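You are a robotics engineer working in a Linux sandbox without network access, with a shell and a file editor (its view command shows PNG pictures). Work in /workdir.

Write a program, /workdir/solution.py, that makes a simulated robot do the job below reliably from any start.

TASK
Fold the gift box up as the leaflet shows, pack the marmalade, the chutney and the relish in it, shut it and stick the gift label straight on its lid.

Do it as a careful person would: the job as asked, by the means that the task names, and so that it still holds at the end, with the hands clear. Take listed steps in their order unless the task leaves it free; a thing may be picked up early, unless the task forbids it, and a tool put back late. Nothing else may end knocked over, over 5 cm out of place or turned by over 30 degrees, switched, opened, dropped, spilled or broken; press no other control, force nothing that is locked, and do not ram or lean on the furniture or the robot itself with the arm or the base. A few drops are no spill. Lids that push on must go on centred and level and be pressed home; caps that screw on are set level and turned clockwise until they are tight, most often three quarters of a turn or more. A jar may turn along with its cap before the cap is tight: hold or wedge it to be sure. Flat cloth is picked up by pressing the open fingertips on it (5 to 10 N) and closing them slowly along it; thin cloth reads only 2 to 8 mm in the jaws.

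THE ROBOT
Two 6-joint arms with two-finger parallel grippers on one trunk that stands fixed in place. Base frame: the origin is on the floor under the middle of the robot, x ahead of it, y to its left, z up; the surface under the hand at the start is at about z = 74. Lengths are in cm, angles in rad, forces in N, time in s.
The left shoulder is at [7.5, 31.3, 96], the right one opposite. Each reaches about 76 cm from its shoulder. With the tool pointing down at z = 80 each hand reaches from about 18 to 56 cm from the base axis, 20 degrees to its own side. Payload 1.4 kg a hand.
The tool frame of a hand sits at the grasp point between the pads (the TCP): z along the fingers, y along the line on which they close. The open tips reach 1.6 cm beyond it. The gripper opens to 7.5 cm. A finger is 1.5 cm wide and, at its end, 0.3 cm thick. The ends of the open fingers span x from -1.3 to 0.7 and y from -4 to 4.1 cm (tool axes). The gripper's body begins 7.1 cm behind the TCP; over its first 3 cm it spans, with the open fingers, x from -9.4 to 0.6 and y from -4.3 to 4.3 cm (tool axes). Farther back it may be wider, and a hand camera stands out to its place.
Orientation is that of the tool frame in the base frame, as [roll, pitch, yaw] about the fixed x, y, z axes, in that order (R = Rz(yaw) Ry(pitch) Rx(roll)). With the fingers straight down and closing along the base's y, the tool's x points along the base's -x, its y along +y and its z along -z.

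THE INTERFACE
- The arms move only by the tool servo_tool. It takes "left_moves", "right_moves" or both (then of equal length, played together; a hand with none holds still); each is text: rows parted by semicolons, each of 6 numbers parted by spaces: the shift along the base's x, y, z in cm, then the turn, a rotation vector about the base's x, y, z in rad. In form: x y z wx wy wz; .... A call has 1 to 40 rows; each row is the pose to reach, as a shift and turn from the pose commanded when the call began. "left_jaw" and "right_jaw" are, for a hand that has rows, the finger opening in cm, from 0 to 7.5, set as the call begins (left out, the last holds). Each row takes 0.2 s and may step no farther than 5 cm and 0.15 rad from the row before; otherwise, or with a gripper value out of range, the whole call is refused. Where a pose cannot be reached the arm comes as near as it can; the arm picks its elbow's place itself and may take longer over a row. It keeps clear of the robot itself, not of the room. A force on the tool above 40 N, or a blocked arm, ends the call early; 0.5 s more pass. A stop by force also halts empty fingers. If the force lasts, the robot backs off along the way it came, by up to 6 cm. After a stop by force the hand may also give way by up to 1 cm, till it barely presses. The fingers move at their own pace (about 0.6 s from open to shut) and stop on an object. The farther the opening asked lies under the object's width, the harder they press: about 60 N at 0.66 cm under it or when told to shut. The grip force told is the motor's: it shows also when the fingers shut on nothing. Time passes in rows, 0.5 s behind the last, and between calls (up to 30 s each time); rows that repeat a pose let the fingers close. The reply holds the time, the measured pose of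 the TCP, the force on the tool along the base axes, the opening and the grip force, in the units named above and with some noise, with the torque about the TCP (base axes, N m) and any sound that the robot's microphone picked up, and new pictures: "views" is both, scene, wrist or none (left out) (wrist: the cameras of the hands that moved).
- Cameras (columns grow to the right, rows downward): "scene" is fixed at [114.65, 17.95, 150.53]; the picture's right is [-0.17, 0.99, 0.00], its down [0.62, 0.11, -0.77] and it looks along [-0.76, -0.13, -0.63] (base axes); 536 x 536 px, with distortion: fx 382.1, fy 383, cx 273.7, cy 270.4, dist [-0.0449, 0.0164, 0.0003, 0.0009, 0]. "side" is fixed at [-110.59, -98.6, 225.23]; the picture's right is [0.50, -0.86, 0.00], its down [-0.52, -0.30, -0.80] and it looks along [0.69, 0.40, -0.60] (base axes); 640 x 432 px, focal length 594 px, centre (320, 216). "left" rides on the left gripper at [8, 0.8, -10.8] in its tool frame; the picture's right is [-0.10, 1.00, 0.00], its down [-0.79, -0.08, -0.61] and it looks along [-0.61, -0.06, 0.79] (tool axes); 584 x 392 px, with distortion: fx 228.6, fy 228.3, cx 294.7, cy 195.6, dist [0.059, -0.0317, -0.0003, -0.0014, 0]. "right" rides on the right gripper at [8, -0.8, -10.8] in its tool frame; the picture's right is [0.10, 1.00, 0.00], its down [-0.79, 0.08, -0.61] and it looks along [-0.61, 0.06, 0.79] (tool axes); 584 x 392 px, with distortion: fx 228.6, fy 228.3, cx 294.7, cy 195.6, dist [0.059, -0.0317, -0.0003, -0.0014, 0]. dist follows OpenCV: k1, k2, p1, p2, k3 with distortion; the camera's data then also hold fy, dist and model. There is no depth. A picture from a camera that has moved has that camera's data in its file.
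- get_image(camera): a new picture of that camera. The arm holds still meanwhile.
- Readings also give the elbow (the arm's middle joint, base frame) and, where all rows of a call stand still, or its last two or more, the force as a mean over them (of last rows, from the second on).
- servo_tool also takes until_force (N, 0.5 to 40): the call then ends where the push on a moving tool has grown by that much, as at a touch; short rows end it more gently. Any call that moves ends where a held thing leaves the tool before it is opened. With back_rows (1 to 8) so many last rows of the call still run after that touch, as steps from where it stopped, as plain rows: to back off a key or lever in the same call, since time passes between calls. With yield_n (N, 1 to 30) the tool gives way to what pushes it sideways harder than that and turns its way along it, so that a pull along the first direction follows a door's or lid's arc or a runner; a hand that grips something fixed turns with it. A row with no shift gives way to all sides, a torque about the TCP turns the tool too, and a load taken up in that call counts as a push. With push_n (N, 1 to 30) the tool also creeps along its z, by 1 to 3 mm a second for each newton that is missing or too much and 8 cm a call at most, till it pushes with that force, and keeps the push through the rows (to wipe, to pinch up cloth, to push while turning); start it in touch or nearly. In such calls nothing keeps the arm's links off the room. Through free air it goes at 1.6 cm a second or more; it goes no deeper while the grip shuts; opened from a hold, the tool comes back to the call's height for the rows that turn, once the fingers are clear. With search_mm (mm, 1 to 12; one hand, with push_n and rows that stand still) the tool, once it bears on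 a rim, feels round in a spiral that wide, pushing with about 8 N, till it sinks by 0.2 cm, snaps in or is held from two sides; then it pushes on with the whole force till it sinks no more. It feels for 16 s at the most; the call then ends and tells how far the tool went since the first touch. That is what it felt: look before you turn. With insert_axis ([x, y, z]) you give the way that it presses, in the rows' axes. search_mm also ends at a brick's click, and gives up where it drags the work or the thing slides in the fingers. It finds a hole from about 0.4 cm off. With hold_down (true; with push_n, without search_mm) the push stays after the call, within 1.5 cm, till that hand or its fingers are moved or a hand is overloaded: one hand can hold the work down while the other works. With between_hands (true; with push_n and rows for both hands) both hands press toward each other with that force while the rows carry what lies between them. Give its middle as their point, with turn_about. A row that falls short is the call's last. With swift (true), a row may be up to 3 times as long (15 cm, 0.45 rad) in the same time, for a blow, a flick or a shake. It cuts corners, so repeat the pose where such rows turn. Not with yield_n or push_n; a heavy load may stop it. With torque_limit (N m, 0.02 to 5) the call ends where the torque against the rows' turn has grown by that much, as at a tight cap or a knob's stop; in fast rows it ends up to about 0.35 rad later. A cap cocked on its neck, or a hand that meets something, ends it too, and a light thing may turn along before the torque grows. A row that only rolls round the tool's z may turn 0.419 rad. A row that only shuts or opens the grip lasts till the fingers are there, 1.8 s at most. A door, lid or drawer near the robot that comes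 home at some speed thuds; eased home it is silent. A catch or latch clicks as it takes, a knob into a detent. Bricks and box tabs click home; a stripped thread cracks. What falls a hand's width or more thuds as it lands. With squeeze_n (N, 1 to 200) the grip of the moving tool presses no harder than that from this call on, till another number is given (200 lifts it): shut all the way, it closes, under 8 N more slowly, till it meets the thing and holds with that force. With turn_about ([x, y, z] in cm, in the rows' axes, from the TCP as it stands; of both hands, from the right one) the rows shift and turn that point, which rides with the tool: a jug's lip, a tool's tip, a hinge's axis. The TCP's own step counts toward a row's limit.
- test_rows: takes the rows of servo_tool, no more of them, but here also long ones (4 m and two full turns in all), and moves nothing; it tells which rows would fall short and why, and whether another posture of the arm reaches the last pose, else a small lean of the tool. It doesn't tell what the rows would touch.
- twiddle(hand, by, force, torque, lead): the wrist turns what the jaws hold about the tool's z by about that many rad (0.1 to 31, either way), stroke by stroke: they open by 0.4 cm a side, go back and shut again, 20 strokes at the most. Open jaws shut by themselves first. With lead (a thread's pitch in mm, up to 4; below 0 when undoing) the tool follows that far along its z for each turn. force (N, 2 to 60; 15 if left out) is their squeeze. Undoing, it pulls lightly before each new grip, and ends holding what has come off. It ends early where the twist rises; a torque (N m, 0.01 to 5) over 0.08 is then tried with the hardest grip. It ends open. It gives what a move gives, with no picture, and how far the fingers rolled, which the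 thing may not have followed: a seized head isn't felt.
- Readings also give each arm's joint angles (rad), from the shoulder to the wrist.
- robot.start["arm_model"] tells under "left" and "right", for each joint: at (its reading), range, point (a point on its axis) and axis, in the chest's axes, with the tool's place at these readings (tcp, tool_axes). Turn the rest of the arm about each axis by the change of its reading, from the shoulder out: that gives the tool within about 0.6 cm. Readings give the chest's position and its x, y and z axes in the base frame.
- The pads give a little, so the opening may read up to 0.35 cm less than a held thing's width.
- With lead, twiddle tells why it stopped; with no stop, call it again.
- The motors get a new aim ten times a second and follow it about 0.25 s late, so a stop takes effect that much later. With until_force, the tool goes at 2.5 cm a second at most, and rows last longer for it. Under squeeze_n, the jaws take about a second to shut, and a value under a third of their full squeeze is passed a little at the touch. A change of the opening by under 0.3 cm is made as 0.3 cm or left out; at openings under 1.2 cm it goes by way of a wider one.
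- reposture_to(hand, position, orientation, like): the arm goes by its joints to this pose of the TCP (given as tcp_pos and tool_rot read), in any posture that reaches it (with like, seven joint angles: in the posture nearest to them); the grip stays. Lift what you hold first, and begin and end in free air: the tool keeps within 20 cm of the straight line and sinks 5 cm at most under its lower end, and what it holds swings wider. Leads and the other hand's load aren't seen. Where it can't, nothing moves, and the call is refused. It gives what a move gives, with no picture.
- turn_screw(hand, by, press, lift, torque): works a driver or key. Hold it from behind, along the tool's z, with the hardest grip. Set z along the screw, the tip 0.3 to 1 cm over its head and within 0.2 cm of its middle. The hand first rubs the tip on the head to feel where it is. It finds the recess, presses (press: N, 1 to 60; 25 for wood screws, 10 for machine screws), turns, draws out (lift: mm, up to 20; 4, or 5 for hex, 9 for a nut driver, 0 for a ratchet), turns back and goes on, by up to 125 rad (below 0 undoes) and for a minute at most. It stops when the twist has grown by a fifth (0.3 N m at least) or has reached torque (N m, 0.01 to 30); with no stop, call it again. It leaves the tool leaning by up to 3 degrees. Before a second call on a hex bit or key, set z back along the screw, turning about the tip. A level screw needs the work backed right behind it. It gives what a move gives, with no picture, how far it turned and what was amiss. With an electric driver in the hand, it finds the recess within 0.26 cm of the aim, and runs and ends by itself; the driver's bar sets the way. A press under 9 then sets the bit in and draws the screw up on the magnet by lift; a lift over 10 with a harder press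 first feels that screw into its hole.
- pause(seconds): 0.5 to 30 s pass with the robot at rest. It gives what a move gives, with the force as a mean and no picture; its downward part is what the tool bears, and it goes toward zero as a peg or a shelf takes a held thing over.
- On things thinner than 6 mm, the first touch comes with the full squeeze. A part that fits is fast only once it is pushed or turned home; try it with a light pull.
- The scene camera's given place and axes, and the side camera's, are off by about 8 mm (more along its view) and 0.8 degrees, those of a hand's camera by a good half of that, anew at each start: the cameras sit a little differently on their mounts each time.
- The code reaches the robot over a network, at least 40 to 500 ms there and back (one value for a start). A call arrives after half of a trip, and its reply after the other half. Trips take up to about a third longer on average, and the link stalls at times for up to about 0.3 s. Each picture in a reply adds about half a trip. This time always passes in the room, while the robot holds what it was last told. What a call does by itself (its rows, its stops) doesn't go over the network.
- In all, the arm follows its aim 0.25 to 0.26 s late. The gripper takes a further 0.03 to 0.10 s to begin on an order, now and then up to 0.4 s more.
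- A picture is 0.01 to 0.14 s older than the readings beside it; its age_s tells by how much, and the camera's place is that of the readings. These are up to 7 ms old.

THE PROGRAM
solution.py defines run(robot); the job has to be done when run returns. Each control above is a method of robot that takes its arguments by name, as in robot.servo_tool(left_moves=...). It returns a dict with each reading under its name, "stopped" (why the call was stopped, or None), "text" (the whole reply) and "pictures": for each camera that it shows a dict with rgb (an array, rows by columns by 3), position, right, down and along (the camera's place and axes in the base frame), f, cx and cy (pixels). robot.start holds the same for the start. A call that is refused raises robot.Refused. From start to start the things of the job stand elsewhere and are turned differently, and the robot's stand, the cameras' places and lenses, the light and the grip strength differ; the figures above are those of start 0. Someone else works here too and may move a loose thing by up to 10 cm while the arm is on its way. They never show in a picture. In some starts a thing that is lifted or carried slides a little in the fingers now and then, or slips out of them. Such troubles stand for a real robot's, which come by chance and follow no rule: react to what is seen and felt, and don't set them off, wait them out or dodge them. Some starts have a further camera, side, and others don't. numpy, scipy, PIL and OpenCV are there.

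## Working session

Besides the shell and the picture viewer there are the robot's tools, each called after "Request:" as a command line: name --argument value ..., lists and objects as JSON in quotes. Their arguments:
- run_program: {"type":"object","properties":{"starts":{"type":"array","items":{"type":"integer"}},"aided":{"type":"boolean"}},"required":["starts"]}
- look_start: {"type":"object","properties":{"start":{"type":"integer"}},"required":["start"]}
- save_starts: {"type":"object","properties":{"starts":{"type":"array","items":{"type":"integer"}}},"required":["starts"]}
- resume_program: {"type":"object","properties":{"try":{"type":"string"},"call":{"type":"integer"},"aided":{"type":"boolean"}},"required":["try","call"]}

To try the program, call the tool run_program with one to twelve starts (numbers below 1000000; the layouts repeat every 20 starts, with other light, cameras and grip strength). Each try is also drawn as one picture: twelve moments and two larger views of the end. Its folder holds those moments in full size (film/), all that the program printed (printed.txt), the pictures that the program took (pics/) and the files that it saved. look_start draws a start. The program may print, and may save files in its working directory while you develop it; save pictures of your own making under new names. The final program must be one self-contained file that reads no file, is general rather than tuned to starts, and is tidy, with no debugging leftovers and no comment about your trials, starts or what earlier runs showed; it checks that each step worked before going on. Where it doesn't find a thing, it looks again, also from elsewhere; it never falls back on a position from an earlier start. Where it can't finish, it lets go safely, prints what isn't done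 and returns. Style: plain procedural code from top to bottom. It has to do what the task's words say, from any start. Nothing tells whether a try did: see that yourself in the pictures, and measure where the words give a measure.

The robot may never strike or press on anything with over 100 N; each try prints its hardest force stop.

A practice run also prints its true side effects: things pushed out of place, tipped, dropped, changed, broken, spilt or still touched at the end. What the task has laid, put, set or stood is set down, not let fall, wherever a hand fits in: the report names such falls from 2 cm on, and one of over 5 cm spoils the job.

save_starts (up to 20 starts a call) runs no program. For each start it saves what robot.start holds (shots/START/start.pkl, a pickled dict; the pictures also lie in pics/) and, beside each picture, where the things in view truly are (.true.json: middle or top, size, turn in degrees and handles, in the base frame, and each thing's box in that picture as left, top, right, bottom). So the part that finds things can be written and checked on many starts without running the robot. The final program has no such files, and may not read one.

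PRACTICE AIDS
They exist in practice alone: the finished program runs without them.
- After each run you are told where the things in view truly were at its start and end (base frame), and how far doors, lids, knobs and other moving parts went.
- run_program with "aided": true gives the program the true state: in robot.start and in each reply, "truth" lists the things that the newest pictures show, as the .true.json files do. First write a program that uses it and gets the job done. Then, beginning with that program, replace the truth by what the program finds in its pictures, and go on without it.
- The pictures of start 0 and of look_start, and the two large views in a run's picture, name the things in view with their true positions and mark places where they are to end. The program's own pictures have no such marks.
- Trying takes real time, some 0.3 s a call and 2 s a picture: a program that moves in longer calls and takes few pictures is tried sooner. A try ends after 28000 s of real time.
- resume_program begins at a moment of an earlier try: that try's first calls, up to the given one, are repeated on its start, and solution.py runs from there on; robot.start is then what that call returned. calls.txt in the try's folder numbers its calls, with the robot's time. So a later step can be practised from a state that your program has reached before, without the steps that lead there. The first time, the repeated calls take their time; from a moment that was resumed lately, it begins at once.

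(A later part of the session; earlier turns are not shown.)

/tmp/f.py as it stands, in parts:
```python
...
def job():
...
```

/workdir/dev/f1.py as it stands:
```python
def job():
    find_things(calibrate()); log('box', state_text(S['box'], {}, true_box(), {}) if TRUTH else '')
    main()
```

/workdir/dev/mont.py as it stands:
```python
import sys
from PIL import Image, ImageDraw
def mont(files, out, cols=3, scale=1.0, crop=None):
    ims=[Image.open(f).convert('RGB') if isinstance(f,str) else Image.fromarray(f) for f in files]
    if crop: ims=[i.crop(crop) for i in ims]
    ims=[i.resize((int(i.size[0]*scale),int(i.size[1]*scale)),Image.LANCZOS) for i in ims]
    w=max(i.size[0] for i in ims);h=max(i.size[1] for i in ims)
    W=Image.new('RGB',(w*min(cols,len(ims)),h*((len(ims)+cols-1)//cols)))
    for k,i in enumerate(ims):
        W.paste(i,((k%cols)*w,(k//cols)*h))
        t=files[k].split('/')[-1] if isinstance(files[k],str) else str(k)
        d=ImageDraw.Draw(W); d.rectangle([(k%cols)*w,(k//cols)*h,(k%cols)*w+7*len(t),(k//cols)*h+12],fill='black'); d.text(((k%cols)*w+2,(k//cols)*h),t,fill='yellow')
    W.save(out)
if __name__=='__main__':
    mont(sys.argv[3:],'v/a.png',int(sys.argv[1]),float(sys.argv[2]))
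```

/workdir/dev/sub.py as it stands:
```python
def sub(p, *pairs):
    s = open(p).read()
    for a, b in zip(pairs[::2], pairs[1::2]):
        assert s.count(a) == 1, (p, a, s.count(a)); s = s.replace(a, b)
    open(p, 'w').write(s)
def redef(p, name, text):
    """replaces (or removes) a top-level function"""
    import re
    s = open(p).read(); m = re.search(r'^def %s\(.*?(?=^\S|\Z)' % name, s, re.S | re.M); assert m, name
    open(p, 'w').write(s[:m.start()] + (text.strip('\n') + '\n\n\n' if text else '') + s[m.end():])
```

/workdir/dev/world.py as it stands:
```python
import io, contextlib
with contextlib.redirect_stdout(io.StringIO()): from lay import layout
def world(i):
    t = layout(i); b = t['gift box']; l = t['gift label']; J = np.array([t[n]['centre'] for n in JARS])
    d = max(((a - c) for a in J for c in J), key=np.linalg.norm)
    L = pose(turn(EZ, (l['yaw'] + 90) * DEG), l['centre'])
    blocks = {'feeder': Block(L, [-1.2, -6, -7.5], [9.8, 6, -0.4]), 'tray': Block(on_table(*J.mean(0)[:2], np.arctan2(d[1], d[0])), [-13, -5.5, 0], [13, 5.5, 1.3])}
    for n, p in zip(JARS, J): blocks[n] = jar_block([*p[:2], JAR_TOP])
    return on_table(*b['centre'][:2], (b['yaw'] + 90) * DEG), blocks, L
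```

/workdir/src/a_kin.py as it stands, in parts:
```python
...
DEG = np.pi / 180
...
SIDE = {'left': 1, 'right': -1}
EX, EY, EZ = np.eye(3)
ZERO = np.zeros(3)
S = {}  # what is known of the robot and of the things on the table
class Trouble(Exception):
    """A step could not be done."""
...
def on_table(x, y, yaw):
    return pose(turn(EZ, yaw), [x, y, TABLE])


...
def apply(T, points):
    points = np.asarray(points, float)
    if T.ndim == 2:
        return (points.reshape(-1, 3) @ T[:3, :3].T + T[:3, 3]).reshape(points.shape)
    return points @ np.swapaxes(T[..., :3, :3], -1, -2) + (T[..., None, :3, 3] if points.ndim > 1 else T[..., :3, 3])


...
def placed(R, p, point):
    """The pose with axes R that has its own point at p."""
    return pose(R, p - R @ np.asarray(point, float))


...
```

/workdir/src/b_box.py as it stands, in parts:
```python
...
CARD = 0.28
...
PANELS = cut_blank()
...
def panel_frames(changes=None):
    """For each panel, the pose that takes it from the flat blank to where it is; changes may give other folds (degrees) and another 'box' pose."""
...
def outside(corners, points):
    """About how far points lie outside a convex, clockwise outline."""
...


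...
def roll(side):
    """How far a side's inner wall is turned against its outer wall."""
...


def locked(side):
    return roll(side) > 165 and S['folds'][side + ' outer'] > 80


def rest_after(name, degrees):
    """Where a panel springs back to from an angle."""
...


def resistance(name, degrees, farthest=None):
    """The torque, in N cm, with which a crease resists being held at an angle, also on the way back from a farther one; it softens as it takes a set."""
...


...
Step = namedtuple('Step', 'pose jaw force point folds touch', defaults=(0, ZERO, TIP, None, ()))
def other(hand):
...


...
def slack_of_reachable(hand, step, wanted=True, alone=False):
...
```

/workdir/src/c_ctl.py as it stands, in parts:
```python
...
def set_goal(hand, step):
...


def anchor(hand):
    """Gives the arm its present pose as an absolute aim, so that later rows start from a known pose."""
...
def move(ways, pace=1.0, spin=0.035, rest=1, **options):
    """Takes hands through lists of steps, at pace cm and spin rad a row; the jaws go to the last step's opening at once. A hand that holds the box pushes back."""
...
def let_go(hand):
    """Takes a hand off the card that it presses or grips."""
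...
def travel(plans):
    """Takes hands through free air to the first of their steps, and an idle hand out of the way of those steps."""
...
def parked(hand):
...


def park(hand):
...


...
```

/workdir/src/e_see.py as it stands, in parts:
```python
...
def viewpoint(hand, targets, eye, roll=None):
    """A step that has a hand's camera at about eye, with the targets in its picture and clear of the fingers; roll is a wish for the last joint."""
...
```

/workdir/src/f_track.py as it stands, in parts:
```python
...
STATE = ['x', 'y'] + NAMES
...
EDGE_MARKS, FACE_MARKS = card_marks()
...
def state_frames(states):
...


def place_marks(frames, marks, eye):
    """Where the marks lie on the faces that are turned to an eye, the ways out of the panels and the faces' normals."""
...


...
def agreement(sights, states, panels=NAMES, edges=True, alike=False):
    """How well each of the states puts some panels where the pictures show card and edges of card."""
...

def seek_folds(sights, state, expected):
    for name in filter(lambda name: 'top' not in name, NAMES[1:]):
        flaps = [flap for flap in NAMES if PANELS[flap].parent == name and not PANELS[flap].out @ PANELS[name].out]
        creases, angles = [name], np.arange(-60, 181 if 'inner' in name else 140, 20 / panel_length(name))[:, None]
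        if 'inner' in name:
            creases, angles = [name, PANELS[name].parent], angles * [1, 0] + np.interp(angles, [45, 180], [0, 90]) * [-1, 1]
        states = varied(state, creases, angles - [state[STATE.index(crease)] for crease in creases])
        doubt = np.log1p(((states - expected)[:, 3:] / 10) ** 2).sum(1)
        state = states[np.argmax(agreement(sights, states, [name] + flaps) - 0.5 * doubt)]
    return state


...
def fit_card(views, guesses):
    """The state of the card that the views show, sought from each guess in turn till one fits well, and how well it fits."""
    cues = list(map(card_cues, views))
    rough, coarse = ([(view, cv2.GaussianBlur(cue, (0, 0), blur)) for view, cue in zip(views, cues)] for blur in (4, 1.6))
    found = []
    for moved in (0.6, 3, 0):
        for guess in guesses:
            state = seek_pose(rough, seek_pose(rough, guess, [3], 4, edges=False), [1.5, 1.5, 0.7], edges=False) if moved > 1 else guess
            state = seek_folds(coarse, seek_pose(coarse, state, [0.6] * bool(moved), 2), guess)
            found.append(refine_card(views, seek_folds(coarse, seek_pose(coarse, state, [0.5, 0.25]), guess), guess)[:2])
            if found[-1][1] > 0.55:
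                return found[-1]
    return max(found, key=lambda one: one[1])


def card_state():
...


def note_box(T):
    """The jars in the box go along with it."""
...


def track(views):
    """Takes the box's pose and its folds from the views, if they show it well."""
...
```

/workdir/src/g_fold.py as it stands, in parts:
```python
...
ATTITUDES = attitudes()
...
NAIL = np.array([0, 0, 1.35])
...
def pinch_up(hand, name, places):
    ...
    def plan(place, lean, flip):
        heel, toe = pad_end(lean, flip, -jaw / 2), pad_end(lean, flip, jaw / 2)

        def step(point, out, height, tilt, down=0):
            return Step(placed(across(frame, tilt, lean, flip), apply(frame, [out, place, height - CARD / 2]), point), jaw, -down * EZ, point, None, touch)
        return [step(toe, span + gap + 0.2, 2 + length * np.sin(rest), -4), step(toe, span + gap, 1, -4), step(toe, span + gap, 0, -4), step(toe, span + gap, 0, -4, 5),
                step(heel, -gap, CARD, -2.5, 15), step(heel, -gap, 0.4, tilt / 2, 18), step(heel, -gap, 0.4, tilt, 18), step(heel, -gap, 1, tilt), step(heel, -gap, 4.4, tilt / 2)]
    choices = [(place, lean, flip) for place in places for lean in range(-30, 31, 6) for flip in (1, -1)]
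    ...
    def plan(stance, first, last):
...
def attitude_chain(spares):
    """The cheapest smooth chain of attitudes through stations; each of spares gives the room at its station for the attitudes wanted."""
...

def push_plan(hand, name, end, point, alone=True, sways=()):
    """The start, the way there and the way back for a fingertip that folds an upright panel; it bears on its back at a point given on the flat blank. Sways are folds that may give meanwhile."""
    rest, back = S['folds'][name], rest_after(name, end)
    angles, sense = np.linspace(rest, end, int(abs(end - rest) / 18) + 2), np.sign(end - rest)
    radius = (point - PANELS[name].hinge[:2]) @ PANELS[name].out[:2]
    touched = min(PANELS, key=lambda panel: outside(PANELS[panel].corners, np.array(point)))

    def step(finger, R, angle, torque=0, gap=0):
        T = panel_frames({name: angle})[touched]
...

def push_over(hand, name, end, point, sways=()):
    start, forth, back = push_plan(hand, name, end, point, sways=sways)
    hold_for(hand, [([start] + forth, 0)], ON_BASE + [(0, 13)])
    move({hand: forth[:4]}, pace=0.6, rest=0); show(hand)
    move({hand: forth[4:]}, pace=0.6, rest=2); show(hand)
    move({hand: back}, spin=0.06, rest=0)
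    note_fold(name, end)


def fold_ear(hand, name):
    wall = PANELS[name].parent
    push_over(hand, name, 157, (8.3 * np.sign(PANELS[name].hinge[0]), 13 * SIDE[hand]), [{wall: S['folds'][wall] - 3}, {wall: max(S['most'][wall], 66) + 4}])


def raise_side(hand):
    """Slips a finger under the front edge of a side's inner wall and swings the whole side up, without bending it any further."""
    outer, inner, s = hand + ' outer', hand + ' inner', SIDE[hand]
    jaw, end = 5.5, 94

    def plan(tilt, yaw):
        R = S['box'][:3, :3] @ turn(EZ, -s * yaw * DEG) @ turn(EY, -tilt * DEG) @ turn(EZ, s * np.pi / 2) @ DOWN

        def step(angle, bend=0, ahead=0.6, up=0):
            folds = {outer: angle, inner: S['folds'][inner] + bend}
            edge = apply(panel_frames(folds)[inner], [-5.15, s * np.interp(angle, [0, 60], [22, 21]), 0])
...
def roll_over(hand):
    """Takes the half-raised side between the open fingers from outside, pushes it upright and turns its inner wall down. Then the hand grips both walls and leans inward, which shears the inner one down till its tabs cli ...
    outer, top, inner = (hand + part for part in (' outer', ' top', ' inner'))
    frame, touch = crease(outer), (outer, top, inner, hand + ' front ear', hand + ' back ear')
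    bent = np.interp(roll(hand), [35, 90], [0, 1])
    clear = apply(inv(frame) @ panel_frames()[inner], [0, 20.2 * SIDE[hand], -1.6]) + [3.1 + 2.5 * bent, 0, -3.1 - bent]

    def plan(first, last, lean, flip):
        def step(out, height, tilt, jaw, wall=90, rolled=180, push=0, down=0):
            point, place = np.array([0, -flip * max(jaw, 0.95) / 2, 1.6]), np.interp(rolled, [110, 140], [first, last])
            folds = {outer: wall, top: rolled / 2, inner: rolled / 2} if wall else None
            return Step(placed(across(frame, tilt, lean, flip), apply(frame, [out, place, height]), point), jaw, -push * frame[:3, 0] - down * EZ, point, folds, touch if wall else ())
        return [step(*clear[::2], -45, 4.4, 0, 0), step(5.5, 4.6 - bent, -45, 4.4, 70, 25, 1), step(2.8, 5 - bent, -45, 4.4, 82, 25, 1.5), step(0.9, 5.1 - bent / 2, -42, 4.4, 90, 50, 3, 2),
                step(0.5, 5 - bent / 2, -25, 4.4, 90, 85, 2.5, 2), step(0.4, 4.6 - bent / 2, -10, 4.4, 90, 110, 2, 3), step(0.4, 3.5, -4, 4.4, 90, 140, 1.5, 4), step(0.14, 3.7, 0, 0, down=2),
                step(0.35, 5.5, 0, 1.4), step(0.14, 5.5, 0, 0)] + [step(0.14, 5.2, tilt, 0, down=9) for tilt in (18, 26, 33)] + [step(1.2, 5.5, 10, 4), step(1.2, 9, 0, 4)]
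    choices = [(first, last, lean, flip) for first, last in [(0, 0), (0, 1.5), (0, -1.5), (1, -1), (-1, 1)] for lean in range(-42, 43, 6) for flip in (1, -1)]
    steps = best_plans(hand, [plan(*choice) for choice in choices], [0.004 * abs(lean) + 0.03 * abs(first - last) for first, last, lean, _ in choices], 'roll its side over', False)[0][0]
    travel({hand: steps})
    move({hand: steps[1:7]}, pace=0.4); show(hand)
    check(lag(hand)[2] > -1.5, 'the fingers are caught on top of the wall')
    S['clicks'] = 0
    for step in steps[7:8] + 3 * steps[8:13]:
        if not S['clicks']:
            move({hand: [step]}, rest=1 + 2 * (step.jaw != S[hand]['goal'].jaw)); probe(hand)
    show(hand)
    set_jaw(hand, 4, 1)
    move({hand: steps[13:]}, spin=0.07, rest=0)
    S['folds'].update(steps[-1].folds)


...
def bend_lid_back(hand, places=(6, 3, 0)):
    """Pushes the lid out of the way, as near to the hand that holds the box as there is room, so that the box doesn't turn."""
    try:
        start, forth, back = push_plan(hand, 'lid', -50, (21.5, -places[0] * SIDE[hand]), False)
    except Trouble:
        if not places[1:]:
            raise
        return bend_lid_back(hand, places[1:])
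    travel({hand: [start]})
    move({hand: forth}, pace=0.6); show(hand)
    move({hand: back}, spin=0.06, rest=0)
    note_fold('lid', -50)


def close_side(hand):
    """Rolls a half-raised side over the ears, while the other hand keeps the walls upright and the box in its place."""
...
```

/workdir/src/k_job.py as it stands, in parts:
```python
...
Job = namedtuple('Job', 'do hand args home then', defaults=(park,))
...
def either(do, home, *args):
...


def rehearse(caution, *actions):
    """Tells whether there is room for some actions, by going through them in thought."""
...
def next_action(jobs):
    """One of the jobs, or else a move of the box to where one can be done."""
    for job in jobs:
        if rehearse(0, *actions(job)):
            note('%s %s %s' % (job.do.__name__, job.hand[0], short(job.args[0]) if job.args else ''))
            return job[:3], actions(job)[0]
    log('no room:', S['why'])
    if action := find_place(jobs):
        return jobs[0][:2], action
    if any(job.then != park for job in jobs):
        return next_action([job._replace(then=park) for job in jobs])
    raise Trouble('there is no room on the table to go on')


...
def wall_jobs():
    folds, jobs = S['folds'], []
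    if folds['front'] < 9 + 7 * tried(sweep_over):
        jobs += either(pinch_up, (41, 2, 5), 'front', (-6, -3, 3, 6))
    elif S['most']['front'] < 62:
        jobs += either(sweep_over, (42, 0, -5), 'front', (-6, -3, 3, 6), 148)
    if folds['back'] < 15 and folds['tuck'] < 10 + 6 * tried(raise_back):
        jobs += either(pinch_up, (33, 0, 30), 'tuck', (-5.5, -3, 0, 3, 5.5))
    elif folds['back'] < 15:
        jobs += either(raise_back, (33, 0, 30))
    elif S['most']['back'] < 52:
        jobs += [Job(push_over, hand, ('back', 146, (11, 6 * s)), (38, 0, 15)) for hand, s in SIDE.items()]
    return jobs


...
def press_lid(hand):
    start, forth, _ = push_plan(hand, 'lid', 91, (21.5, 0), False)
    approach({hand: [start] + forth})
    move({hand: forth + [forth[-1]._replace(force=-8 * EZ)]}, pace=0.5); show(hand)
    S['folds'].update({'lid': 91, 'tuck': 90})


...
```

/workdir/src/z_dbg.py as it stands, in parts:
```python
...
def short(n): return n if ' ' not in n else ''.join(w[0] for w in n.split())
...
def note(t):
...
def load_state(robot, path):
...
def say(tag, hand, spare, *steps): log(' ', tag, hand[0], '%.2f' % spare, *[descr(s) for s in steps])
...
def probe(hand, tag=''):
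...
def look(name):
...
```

```bash
cd /workdir && cat > /tmp/e.py <<'EOF'
exec(open('dev/sub.py').read())
redef('src/g_fold.py', 'push_plan', '''def push_plan(hand, name, end, course, alone=True):
    """The start, the way there and the way back for a fingertip that folds an upright panel. For each angle, course gives the point of the flat blank on whose back it bears, and the other folds that yield meanwhile."""
    rest, back = S['folds'][name], rest_after(name, end)
    angles, sense = np.linspace(rest, end, int(abs(end - rest) / 18) + 2), np.sign(end - rest)

    def step(finger, R, angle, torque=0, gap=0):
        point, folds = course(angle)
        touched = min(PANELS, key=lambda panel: outside(PANELS[panel].corners, np.array(point)))
        T, radius = panel_frames({name: angle, **folds})[touched], (point - PANELS[name].hinge[:2]) @ PANELS[name].out[:2]
        reach = 0.3 + np.abs(T[:3, 2] @ R)[..., :2] @ [0.3, 0.15 * (finger == 0)]
        nail = NAIL + 2.65 * finger * EY
        at = apply(T, [*point, CARD / 2]) - np.multiply.outer(reach + gap + CARD / 2, sense * T[:3, 2])
        return Step(placed(R, at, nail), 5 * abs(finger), torque / radius * T[:3, 2], nail, {name: angle, **folds}, () if gap else (touched,))

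    def room(finger, angle, gap, wanted):
        spare = slack_of_reachable(hand, step(finger, ATTITUDES, angle, gap=gap), wanted, alone)
        spare, bearing, folds = np.minimum(spare, 4 * spare), step(finger, ATTITUDES, angle), course(angle)[1]
        for sway in [{fold: folds[fold] + off} for fold in folds for off in (-7, 7)] or [{}]:
            spare = np.minimum(spare, slack_of_reachable(hand, bearing._replace(folds={name: angle, **sway}), spare > -0.25, alone))
        return spare
    plans = []
    for finger in (0, 1, -1):
        plans.append(attitude_chain([partial(room, finger, angle, np.interp(angle, [50, 110], [1.5, 0.8])) for angle in angles]) + (finger,))
        if plans[-1][0] > 0.1:
            break
    spare, chain, finger = max(plans, key=lambda plan: plan[0])
    steps = [step(finger, R, angle, resistance(name, angle)) for R, angle in zip(chain, angles)]
    say('push %d' % finger, hand, spare, steps[0], steps[len(steps) // 2], steps[-1])
    if spare < -0.4:
        raise Trouble('the %s hand has no room to fold the %s' % (hand, name))
    way = [(R, angle) for R, angle in zip(chain, angles) if sense * (angle - back) > -18][::-1]
    return (step(finger, chain[0], rest, gap=1.5), steps,
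            [step(finger, R, angle, sense * max(sense * resistance(name, angle, end), 0)) for R, angle in way] + [step(finger, *way[-1], gap=0.8)])
''')
sub('src/g_fold.py', """def push_over(hand, name, end, point, sways=()):
    start, forth, back = push_plan(hand, name, end, point, sways=sways)""", """def push_over(hand, name, end, course):
    start, forth, back = push_plan(hand, name, end, course)""", "-50, (21.5, -places[0] * SIDE[hand]), False)", "-50, lambda _: ((21.5, -places[0] * SIDE[hand]), {}), False)")
redef('src/g_fold.py', 'fold_ear', '''def fold_ear(hand, name):
    """The finger bears low and far out, for a new crease is stiffer than the wall's; the wall first rises under the push and then sags."""
    wall = PANELS[name].parent
    rest, now, most = S['folds'][name], S['folds'][wall], min(S['most'][wall], 77)
    risen = most + 10 if rest < 40 else now

    def course(angle):
        lean = np.interp((angle - rest) / (157 - rest), [0, 0.15, 0.5, 1], [now, risen, risen - 3, most - 11])
        return (PANELS[wall].hinge[0] + PANELS[wall].out[0] * 2.1 / np.sin(lean * DEG), np.interp(angle, [60, 110], [13.5, 13]) * SIDE[hand]), {wall: lean}
    push_over(hand, name, 157, course)


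def push_back_wall(hand):
    push_over(hand, 'back', 146, lambda _: ((11, 6 * SIDE[hand]), {}))
''')
sub('src/k_job.py', "[Job(push_over, hand, ('back', 146, (11, 6 * s)), (38, 0, 15)) for hand, s in SIDE.items()]", "either(push_back_wall, (38, 0, 15))",
    "91, (21.5, 0), False)", "91, lambda _: ((21.5, 0), {}), False)",
    """    for job in jobs:
        if rehearse(0""", """    for job in sorted(jobs, key=lambda job: S['tries'][job[:3]] // 3):
        if rehearse(0""")
redef('src/f_track.py', 'survey', '''def turn_cameras(hands, points, offset):
    """Takes hands to places near an offset from the box, mirrored for the right hand, from which their cameras see some points."""
    steps, goals = {}, {hand: S[hand]['goal'] for hand in hands}
    for hand in hands:
        steps[hand] = viewpoint(hand, points, S['box'][:3, 3] + np.multiply(offset, [1, SIDE[hand], 1]))
        set_goal(hand, steps[hand])
    for hand in hands:
        set_goal(hand, goals[hand])
    travel({hand: [steps[hand]] for hand in hands})


def survey(hands=tuple(SIDE)):
    """Looks how the box stands and how far each crease is folded, from other places too if need be. A hand that holds the box leaves it last."""
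    if not S['robot']:
        return travel({hand: [parked(hand)] for hand in hands})
    rims = place_marks(state_frames(card_state()[None]), EDGE_MARKS[::4], ZERO)[0][0]
    for offset in [(-6, 19, 30), (4, 14, 34), (-10, 26, 36), (0, 24, 28)]:
        last = [hand for hand in hands if S[hand]['holding']] or list(filter(busy, hands))
        try:
            for some in filter(None, [[hand for hand in hands if hand not in last], last]):
                turn_cameras(some, rims, offset)
        except Trouble as trouble:
            note('TROUBLE in survey %s' % trouble)
            for hand in last:
                let_go(hand)
            continue
        for hand in hands:
            anchor(hand)
        if track([look(name) for name in [*hands, *S['cameras']]]):
            return
    raise Trouble('the box is not to be made out')
''')
EOF
python3 /tmp/e.py; grep -n 'push_plan\|push_over' src/[h-k]*.py | cut -c1-160; grep -n -A16 'def viewpoint' src/*.py | cut -d- -f3- | cut -c1-220; cat dev/tv.py | head -30
```

```text
src/k_job.py:141:    start, forth, _ = push_plan(hand, 'lid', 91, lambda _: ((21.5, 0), {}), False)
src/e_see.py:142:def viewpoint(hand, targets, eye, roll=None):
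    """A step that has a hand's camera at about eye, with the targets in its picture and clear of the fingers; roll is a wish for the last joint."""
    eyes = eye + np.mgrid[-9:10:3, -9:10:4.5, -4:9:4].reshape(3, -1, 1).transpose(1, 2, 0)
    along = unit(unit(targets - eyes).mean(1, keepdims=True))
    sideways = unit(np.cross(along, EX + 0.01 * EY))
    turns = np.concatenate([turn(EZ, np.arange(0, 360, 20) * DEG) @ turn(EY, pitch * DEG) for pitch in (18, 27)])
    poses = placed(np.stack([np.cross(sideways, along), sideways, along], -1) @ turns, eyes, S[hand]['mount'][:3, 3]).reshape(-1, 4, 4)
    cameras, (q, margin), now = poses @ S[hand]['mount'], ik(hand, poses), ik(hand, where(hand))[0]
    x, y, z = np.moveaxis(apply(np.linalg.inv(cameras), targets), -1, 0)
    lost = ((abs(x) > 1.2 * z) | (y < -0.8 * z) | (y > 0.33 * z)).mean(1) + 0.5 * ((abs(x) < 0.6 * z) & (y > -0.1 * z)).mean(1)
    costs = np.linalg.norm(cameras[:, :3, 3] - eye, axis=1) + 80 * lost + 999 * (margin < 0.13) + (3 * np.linalg.norm(q - now, axis=1) + 2 * abs(q[:, 5]) if roll is None else 12 * abs(q[:, 5] - roll))
    steps = Step(poses[np.argsort(costs)[:500]], S[hand]['goal'].jaw)
    roomy = slack_of_reachable(hand, steps) > 1.2
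    return steps._replace(pose=steps.pose[roomy.argmax()]) if roomy.any() else parked(hand)


def look_at(hand, target, away, roll=None):
# python3 dev/tv.py run:call[:t] ... -> overlays (t = truth)
import sys; sys.path.insert(0, '/workdir')
exec(open('dev/tr.py').read().split("if __name__")[0]); ims = []
for a in sys.argv[1:]:
    run, call, *t = a.split(':'); g, st0, tr = [c for c in cases(run) if c[0][-1]['call'] == int(call)][0]
    st = np.where(np.isnan(tr), st0, tr) if t else fit_card([r["view"] for r in g], g[0]['guesses'])[0]
    d = draw(g, st); ims += d + [0 * d[0]] * (4 - len(d))
mont(ims, 'v/a.png', 4, 1)
```

```bash
cd /workdir && cat > /tmp/e.py <<'EOF'
exec(open('dev/sub.py').read())
sub('src/f_track.py', """    steps, goals = {}, {hand: S[hand]['goal'] for hand in hands}
""", """    for hand in hands:
        let_go(hand)
    steps, goals = {}, {hand: S[hand]['goal'] for hand in hands}
""")
EOF
python3 /tmp/e.py; ./mk dev/f1.py; cat dev/tr.py; OMP_NUM_THREADS=1 python3 dev/tv.py 102_start11:377 102_start6:401
```

```text
# tracker test: python3 dev/tr.py run... 
import sys, time; sys.path.insert(0, '/workdir')
exec(open('dev/o.py').read())
def state_of(box, folds): return np.array([*box[:2, 3], heading(box) / DEG] + [folds[n] for n in NAMES[1:]], float)
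def cases(run):
    last = None
    for g in surveys(run):
        T = {}
        for r in g: T.update(r['truth'])
        if 'gift box' not in T or T['gift box']['tilt'] > 3: continue
        tf = true_folds(-1, T)
        st0, tr = state_of(g[0]['box'], g[0]['folds']), state_of(true_box(T), {**dict.fromkeys(NAMES, np.nan), **tf})
        g[0]['guesses'] = [st0] + ([] if last is None else [last]); last = np.where(np.isnan(tr), st0, tr)
        yield g, st0, tr
def draw(g, st):
    S['box'] = on_table(st[0], st[1], st[2] * DEG); S['folds'] = dict(zip(NAMES, [0, *st[3:]]))
    return [around(r['view'], S['box'], overlay(r['view'], 2), 2, size=(480, 330)) for r in g]
if __name__ == '__main__':
    E = []; Q = []; t = time.process_time(); tt = 0
    for run in sys.argv[1:]:
        for g, st0, tr in cases(run):
            t = time.process_time(); st, q = fit_card([r["view"] for r in g], g[0]['guesses']); tt += time.process_time() - t; e = st - tr
            for sd in SIDE: a, b = STATE.index(sd + ' top'), STATE.index(sd + ' inner'); e[b] += e[a]; e[a] /= 5
            E.append(e); Q.append(q)
            bad = [k for k in range(19) if abs(e[k]) > [.35, .35, 1.2][k] ] if 0 else [k for k in range(19) if abs(e[k]) > (.35 if k < 2 else 1.2 if k == 2 else 6)]
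            if bad: print(run[4:], g[-1]['call'], 'q%.2f' % q, ' '.join('%s=%.1f(true %.1f, exp %.0f)' % (short(STATE[k]), st[k], tr[k], st0[k]) for k in bad[:4]))
    E = np.array(E); print(len(E), np.percentile(Q, [0, 10, 50, 90]), 'cpu %.2f' % (tt / len(E)), ' '.join('%s %.2f/%.2f' % (short(n), np.nanmedian(E[:, k]), np.nanpercentile(np.abs(E[:, k]), 90)) for k, n in enumerate(STATE)))
```

View /workdir/v/a.png

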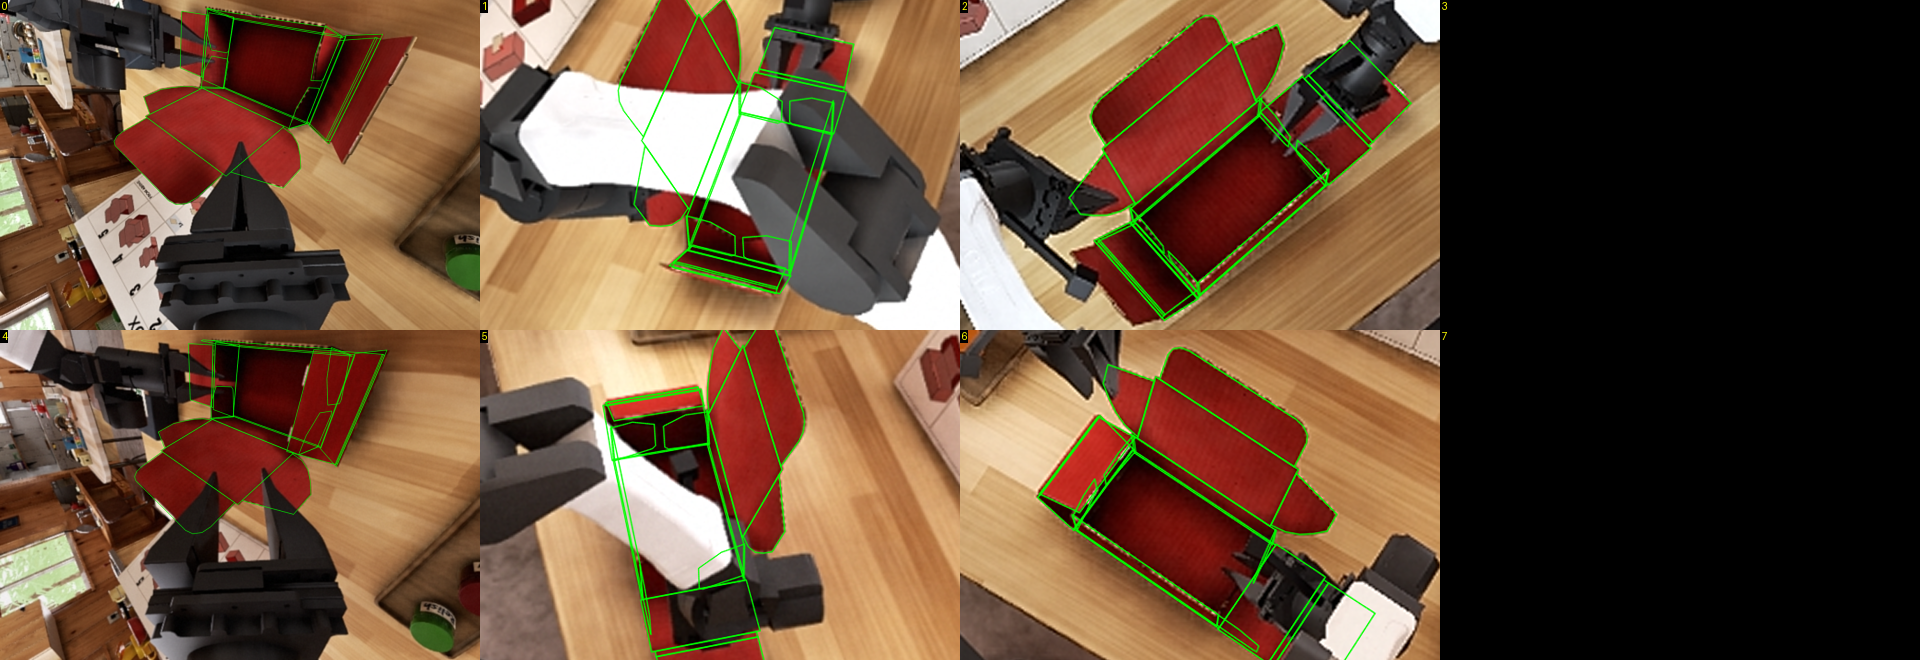

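```bash
cd /workdir && cat > /tmp/e.py <<'EOF'
exec(open('dev/sub.py').read())
sub('src/f_track.py', "def seek_folds(sights, state, expected):", "def seek_folds(sights, state, expected, guesses):",
"""        doubt = np.log1p(((states - expected)[:, 3:] / 10) ** 2).sum(1)
        state = states[np.argmax(agreement(sights, states, [name] + flaps) - 0.5 * doubt)]""",
"""        strange = np.abs(states - np.clip(states, *np.sort(guesses, 0)[[0, -1]]))
        doubt = 0.5 * np.log1p(((states - expected) / 10) ** 2) + np.clip(0.2 * strange - 3, 0, 10)
        state = states[np.argmax(agreement(sights, states, [name] + flaps) - doubt[:, 3:].sum(1))]""",
"bool(moved), 2), guess)", "bool(moved), 2), guess, guesses)", "[0.5, 0.25]), guess), guess)", "[0.5, 0.25]), guess, guesses), guess)")
sub('dev/tr.py', "(.35 if k < 2 else 1.2 if k == 2 else 6)", "(.5 if k < 2 else 2 if k == 2 else 12)", "' '.join('%s %.2f/%.2f' % (short(n), np.nanmedian(E[:, k]), np.nanpercentile(np.abs(E[:, k]), 90)) for k, n in enumerate(STATE))", "")
EOF
python3 /tmp/e.py; ./mk dev/f1.py; export OMP_NUM_THREADS=1; python3 dev/tr.py 102_start{0,1,5,6,7,8} > /tmp/a 2>&1 & python3 dev/tr.py 102_start{9,10,11,12,13,15} 101_start7 > /tmp/b 2>&1; wait; cat /tmp/a /tmp/b | cut -c1-150
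```

```text
start0 584 q0.47 li=86.8(true 101.9, exp 90)
start6 383 q0.53 lbe=102.6(true 77.9, exp 89)
start6 427 q0.52 lbe=106.8(true 77.9, exp 86)
start6 490 q0.53 lbe=97.2(true 77.8, exp 95)
start6 534 q0.54 lbe=108.4(true 77.9, exp 87)
start6 578 q0.54 lbe=92.8(true 77.9, exp 85)
start8 617 q0.45 lbe=71.5(true 89.5, exp 90)
125 [0.42 0.47 0.56 0.64] cpu 1.85
start10 416 q0.50 lbe=113.5(true 89.2, exp 4)
start10 510 q0.44 rfe=-0.0(true 84.9, exp 0)
start10 546 q0.53 rfe=82.5(true 95.4, exp 87)
start10 590 q0.54 rfe=82.7(true 97.5, exp 88)
start10 721 q0.45 lfe=101.2(true 81.7, exp 93) rfe=-0.2(true 84.9, exp 0)
start11 439 q0.51 li=71.6(true 98.4, exp 90)
start12 509 q0.55 rfe=87.9(true 103.6, exp 90)
start12 559 q0.49 rfe=87.3(true 108.3, exp 90)
start12 603 q0.49 rfe=85.6(true 102.9, exp 90)
start12 650 q0.54 rfe=82.6(true 107.0, exp 87)
start7 248 q0.50 rfe=97.8(true -60.8, exp 82)
start7 326 q0.48 rfe=101.8(true 61.6, exp 82)
133 [0.44 0.51 0.55 0.66] cpu 1.92
```

```bash
cd /workdir && sed -i "s/return roll(side) > 165 and S\['folds'\]\[side + ' outer'\] > 80/return roll(side) > 140 and S['folds'][side + ' outer'] > 75/" src/b_box.py && sed -i "s/step(heel, -gap, 0.4, tilt \/ 2, 18), step(heel, -gap, 0.4, tilt, 18)/step(heel, -gap, 0.4, tilt \/ 2, 18), step(heel, -gap, 0.4, tilt, 15)/" src/g_fold.py && ./mk dev/f1.py; export OMP_NUM_THREADS=1; timeout 570 python3 dev/dry.py 0 1 2 3 4 5 6 7 8 9 > /tmp/a 2>&1 & timeout 570 python3 dev/dry.py 10 11 12 13 14 15 16 17 18 19 > /tmp/b 2>&1; wait; cat /tmp/a /tmp/b | sed -E 's/ \[[-0-9 ]+\] /m/g; s/p\.[lr];//g; s/_[a-z]*\././g' | cut -c1-200
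```

```text
0 FAIL there is no room on the table to go on / the left hand has no room to roll its side over 77s raise.l;mn0;sweep.l;e.l;e.l;e.r;e.r;mn1;raise.r;close.r;mn0;raise.l
1 FAIL there is no room on the table to go on / the left hand has no room to roll its side over 84s mn0;sweep.r;mn0;raise.l;e.r;e.r;mn0;e.l;e.l;mn5;raise.r;close.r;mn4;raise.l
2 FAIL there is no room on the table to go on / the left hand has no room to take the box 101s mn7;mn3;sweep.l;raise.r;e.l;mn0;e.l;e.r;e.r;mn10;raise.l;close.l;mn0;raise.r
3 FAIL there is no room on the table to go on / the right hand has no room to roll its side over 87s raise.r;mn0;sweep.l;e.l;e.l;e.r;mn1;e.r;mc0.1 n11;raise.l;close.l;mn0;raise.r
4 FAIL there is no room on the table to go on / the left hand has no room to take the box 74s mn0;raise.r;mn0;sweep.l;e.l;e.l;e.r;e.r;mc0.1 n6;raise.l;close.l;mn0;raise.r
5 FAIL there is no room on the table to go on / the left hand has no room to roll its side over 89s sweep.r;raise.l;e.l;e.r;e.r;mn0;e.l;mn3;raise.r;close.r;mn0;raise.l
10 FAIL there is no room on the table to go on / the left hand has no room to roll its side over 94s sweep.l;raise.l;e.l;e.l;e.r;e.r;mc0.1 n27;raise.r;close.r;raise.l
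11 FAIL there is no room on the table to go on / the right hand has no room to roll its side over 99s sweep.l;mn0;raise.r;e.l;e.l;e.r;mn0;e.r;mc0.1 n43;raise.l;close.l;mn0;raise.r
12 FAIL there is no room on the table to go on / the right hand has no room to roll its side over 82s mn0;raise.r;mn0;sweep.l;e.l;e.l;e.r;mn0;e.r;mc0.1 n19;raise.l;close.l;raise.r
13 FAIL there is no room on the table to go on / the left hand has no room to roll its side over 85s sweep.l;raise.r;e.l;e.l;e.r;e.r;mc0.1 n23;raise.r;close.r;raise.l
14 FAIL there is no room on the table to go on / the left hand has no room to take the box 94s mn0;mn0;sweep.r;raise.l;e.r;e.r;mn0;e.l;e.l;mn12;raise.l;close.l;mn0;raise.r
15 FAIL there is no room on the table to go on / the left hand has no room to hold the walls up 43s mn0;raise.r;mn0;sweep.r;e.l;e.l;e.r;e.r;raise.r
```

```bash
cd /workdir && cat dev/dry.py dev/map.py
```

```text
# kinematic dry run of the whole job on layouts
import sys; sys.path.insert(0, '/workdir')
exec(open('dev/o.py').read()); exec(open('dev/world.py').read())
import time
def setup(i):
    vs = start_views(i); B, blocks, L = world(i); S['box'] = B
    find_things([v._replace(pose=B @ g[0]) for v in vs for g in [sight_blank(v)] if g]); S['robot'] = None; S.pop('stuck', 0); NOTES.clear(); survey()
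_w = s.work
def w(jobs):
    _w(jobs)
    for n in NAMES[1:]: S['folds'][n] = np.float64(S['folds'][n])
    for n in PANELS: S['most'][n] = max(S['most'][n], S['folds'][n])
    if not any(map(locked, SIDE)):
        for n, a in (('front', 63), ('back', 52)):
            if S['folds'][n] > a: S['folds'][n] = (S['folds'][n] + a) / 2
    if len(NOTES) > 45: raise Trouble('loop')
s.work = w
if __name__ == '__main__':
  for i in map(int, sys.argv[1:]):
    setup(i); t = time.time(); e = 'OK'
    try: main()
    except Trouble as x: e = 'FAIL %s / %s' % (x, S['why']); save_state('runs/dry%d' % i)
    print(i, e, '%.0fs' % (time.time() - t), ';'.join(' '.join(n.split())[4:].replace('c0.8 ', '') if n[:4] == 'move' else n if n[0] == 'T' else n.split()[0][:7].replace('pinch_u', 'p').replace('fold_ea', 'e').replace('pack_ja', 'j') + '.' + n.split()[1] for n in NOTES), flush=True)
# python3 dev/map.py state 'job expr' [free]: which purpose fails where
import sys; sys.path.insert(0, '/workdir')
exec(open('dev/o.py').read())
load_state(None, sys.argv[1]); codes = {}
if len(sys.argv) > 3:
    for k in S['blocks']:
        if k not in JARS or not packed(k): S['blocks'][k] = S['blocks'][k]._replace(pose=shift([200, 0, 0]))
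job = eval('lambda: ' + sys.argv[2]); ys = range(-18, 19, 6); yaws = (-24, -12, 0, 12, 24, 36)
print('  ', *['yaw%-4d' % a for a in yaws], ' y', *ys)
for x in (30, 34, 38, 42, 46):
    row = ''
    for a in yaws:
        for y in ys:
            T = on_table(x, y, a * DEG)
            row += '#' if box_room(T[None])[0] < 1.5 else '.' if rehearse(0.1, partial(note_box, T), survey, job) else codes.setdefault(S['why'], chr(97 + len(codes)))
        row += ' '
    print(x, row)
print(*['%s=%s;' % (v, k.replace('hand has no room to ', '')[4:]) for k, v in codes.items()])
```

```bash
cd /workdir && export OMP_NUM_THREADS=1; python3 dev/map.py dry5 "roll_over('left')" free > /tmp/a 2>&1 & python3 dev/map.py dry5 "close_side('left')" free > /tmp/b 2>&1; wait; cat /tmp/a /tmp/b; cat > /tmp/t.py <<'EOF'
import sys; sys.path.insert(0, '/workdir')
exec(open('dev/o.py').read())
load_state(None, 'dry5'); S['verbose']=1
note_box(on_table(40,0,0)); survey()
try: close_side('left')
except Trouble as e: print(e)
EOF
python3 /tmp/t.py | cut -c1-200
```

```text
   yaw-24  yaw-12  yaw0    yaw12   yaw24   yaw36    y -18 -12 -6 0 6 12 18
30 ......a aaaaaaa aaaaaaa aaaaaaa ####### ####### 
34 ....... ....... a...... aaaaaaa aaaaaaa aaaaaaa 
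38 ....... ....... a...... aa..... aaaaaaa aaaaaaa 
42 ....... ....... a...... a...... aaa.... aaaaaaa 
46 ....... ....... a...... aa..... aaa.... aaaa... 
a=left roll its side over;
   yaw-24  yaw-12  yaw0    yaw12   yaw24   yaw36    y -18 -12 -6 0 6 12 18
30 aaaaaaa aaaaaaa aaaaaaa bbbbbbb ####### ####### 
34 aaaaaaa bbbbbbb bbbbbbb bbbbbbb bbbbbbb bbbbbbb 
38 bbbbbbb bbbbbbb bbbbbbb bbbbbbb bbbbbbb bbbbbbb 
42 bbbbbbb bbbbbbb bbbbbbb bbbbbbb bbbbbbb bbbbbbb 
46 bbbbbbb bbbbbbb bbbbbbb bbbbbbb bbbbbbb bbbbbbb 
a=right take the box; b=left roll its side over;
  take the box r 2.30 (0.0 -9.5 3.4 z+4+0-8 x-8+0-4) (0.0 -9.5 3.4 z+4+0-8 x-8+0-4) (0.0 -9.5 3.4 z+4+0-8 x-8+0-4)
  roll its side over l -9.00 (0.0 13.8 6.3 z+6-5-5 x-7-4-4) (-1.5 9.5 3.8 z+6+0-7 x-7-0-6) (-1.5 9.6 5.1 z+6+4-6 x-7+3-5)
    step 0 (0.0 20.2 4.7 z+3-6-6 x-9-2-2) left inner#32 0.49
    step 0 (1.0 20.2 4.7 z+4-6-6 x-8-3-3) left inner#32 0.45
the left hand has no room to roll its side over
```

```bash
cd /workdir && cat > /tmp/e.py <<'EOF'
exec(open('dev/sub.py').read())
sub('src/g_fold.py', "for tilt in (18, 26, 33)] + [step(1.2, 5.5, 10, 4)", "for tilt in (18, 25 + 7 * firm)] + [step(1.2, 5.5, 10, 4)", "'roll its side over', False)", "'roll its side over', firm)",
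"    bent = np.interp(roll(hand), [35, 90], [0, 1])", "    bent, firm = np.interp(roll(hand), [35, 90], [0, 1]), locked(other(hand))",
"""    for step in steps[7:8] + 3 * steps[8:13]:
""", """    move({hand: steps[7:8]}, rest=3); probe(hand)
    if firm:
        park(other(hand))
    for step in 4 * steps[8:12]:
""", "steps[13:]}, spin", "steps[12:]}, spin")
EOF
python3 /tmp/e.py; ./mk dev/f1.py; cat > dr <<'EOF'
#!/bin/bash
cd /workdir; export OMP_NUM_THREADS=1; timeout 570 python3 dev/dry.py $1 > /tmp/a 2>&1 & timeout 570 python3 dev/dry.py $2 > /tmp/b 2>&1; wait; cat /tmp/a /tmp/b | sed -E 's/ \[[-0-9 ]+\] /m/g; s/[pj]\.[lr];//g; s/_[a-z]*\././g; s/there is no room on the table to go on//; s/e\.([lr]);/\1;/g; s/shut.*//' | cut -c1-200
EOF
chmod +x dr; ./dr "0 1 2 3 4 5 6 7 8 9" "10 11 12 13 14 15 16 17 18 19"
```

```text
0 OK 25s raisl;mn0;sweep.l;l;l;r;r;raisl;closl;raisr;closr;
1 OK 40s mn0;sweep.r;mn0;raisl;r;r;mn0;l;l;mn5;raisr;closr;mn4;raisl;closl;mn1;
2 OK 51s mn7;mn3;sweep.l;raisr;l;mn0;l;r;r;mn10;raisl;closl;mn0;raisr;closr;mn0;
3 OK 34s raisr;mn0;sweep.l;l;l;r;mn1;r;mn7;raisl;closl;mn0;raisr;closr;
4 OK 30s mn0;raisr;mn0;sweep.l;l;l;r;r;mc0.1 n6;raisl;closl;mn0;raisr;closr;
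5 OK 30s sweep.r;raisl;l;r;r;mn0;l;raisl;closl;raisr;closr;
6 OK 31s sweep.l;mn0;raisl;l;r;r;mn0;l;raisl;closl;raisr;closr;
7 OK 32s raisr;mn0;sweep.l;l;l;r;r;raisl;closl;mn0;raisr;closr;
8 OK 31s sweep.l;mn0;raisl;l;r;r;mn0;l;raisl;closl;raisr;closr;
9 OK 33s sweep.l;mn0;raisl;l;l;r;r;mn2;raisl;closl;mn0;raisr;closr;
10 OK 30s sweep.l;raisl;l;l;r;r;mn0;raisl;closl;raisr;closr;
11 OK 32s sweep.l;mn0;raisr;l;l;r;mn0;r;raisr;closr;mn0;raisl;closl;
12 OK 28s mn0;raisr;mn0;sweep.l;l;l;r;mn0;r;raisl;closl;raisr;closr;
13 OK 28s sweep.l;raisr;l;l;r;r;raisl;closl;mn0;raisr;closr;mn0;
14 OK 41s mn0;mn0;sweep.r;raisl;r;r;mn0;l;l;mn8;raisl;closl;mn0;raisr;closr;
15 FAIL  / the left hand has no room to hold the walls up 41s mn0;raisr;mn0;sweep.r;l;l;r;r;raise.r
16 OK 43s mn2;sweep.l;raisr;l;l;r;r;mn9;mc0.1 n0;raisl;closl;mn0;raisr;closr;
17 OK 33s sweep.l;mn0;raisr;l;l;r;mn0;r;mn4;raisl;closl;raisr;closr;mn0;
18 OK 63s sweep.l;mn0;raisr;l;l;r;r;mn6;raisl;mn4;closl;mn0;raisr;closr;mn7;
19 OK 27s mn0;raisl;mn0;sweep.l;l;l;r;r;raisl;closl;mn0;raisr;closr;
```

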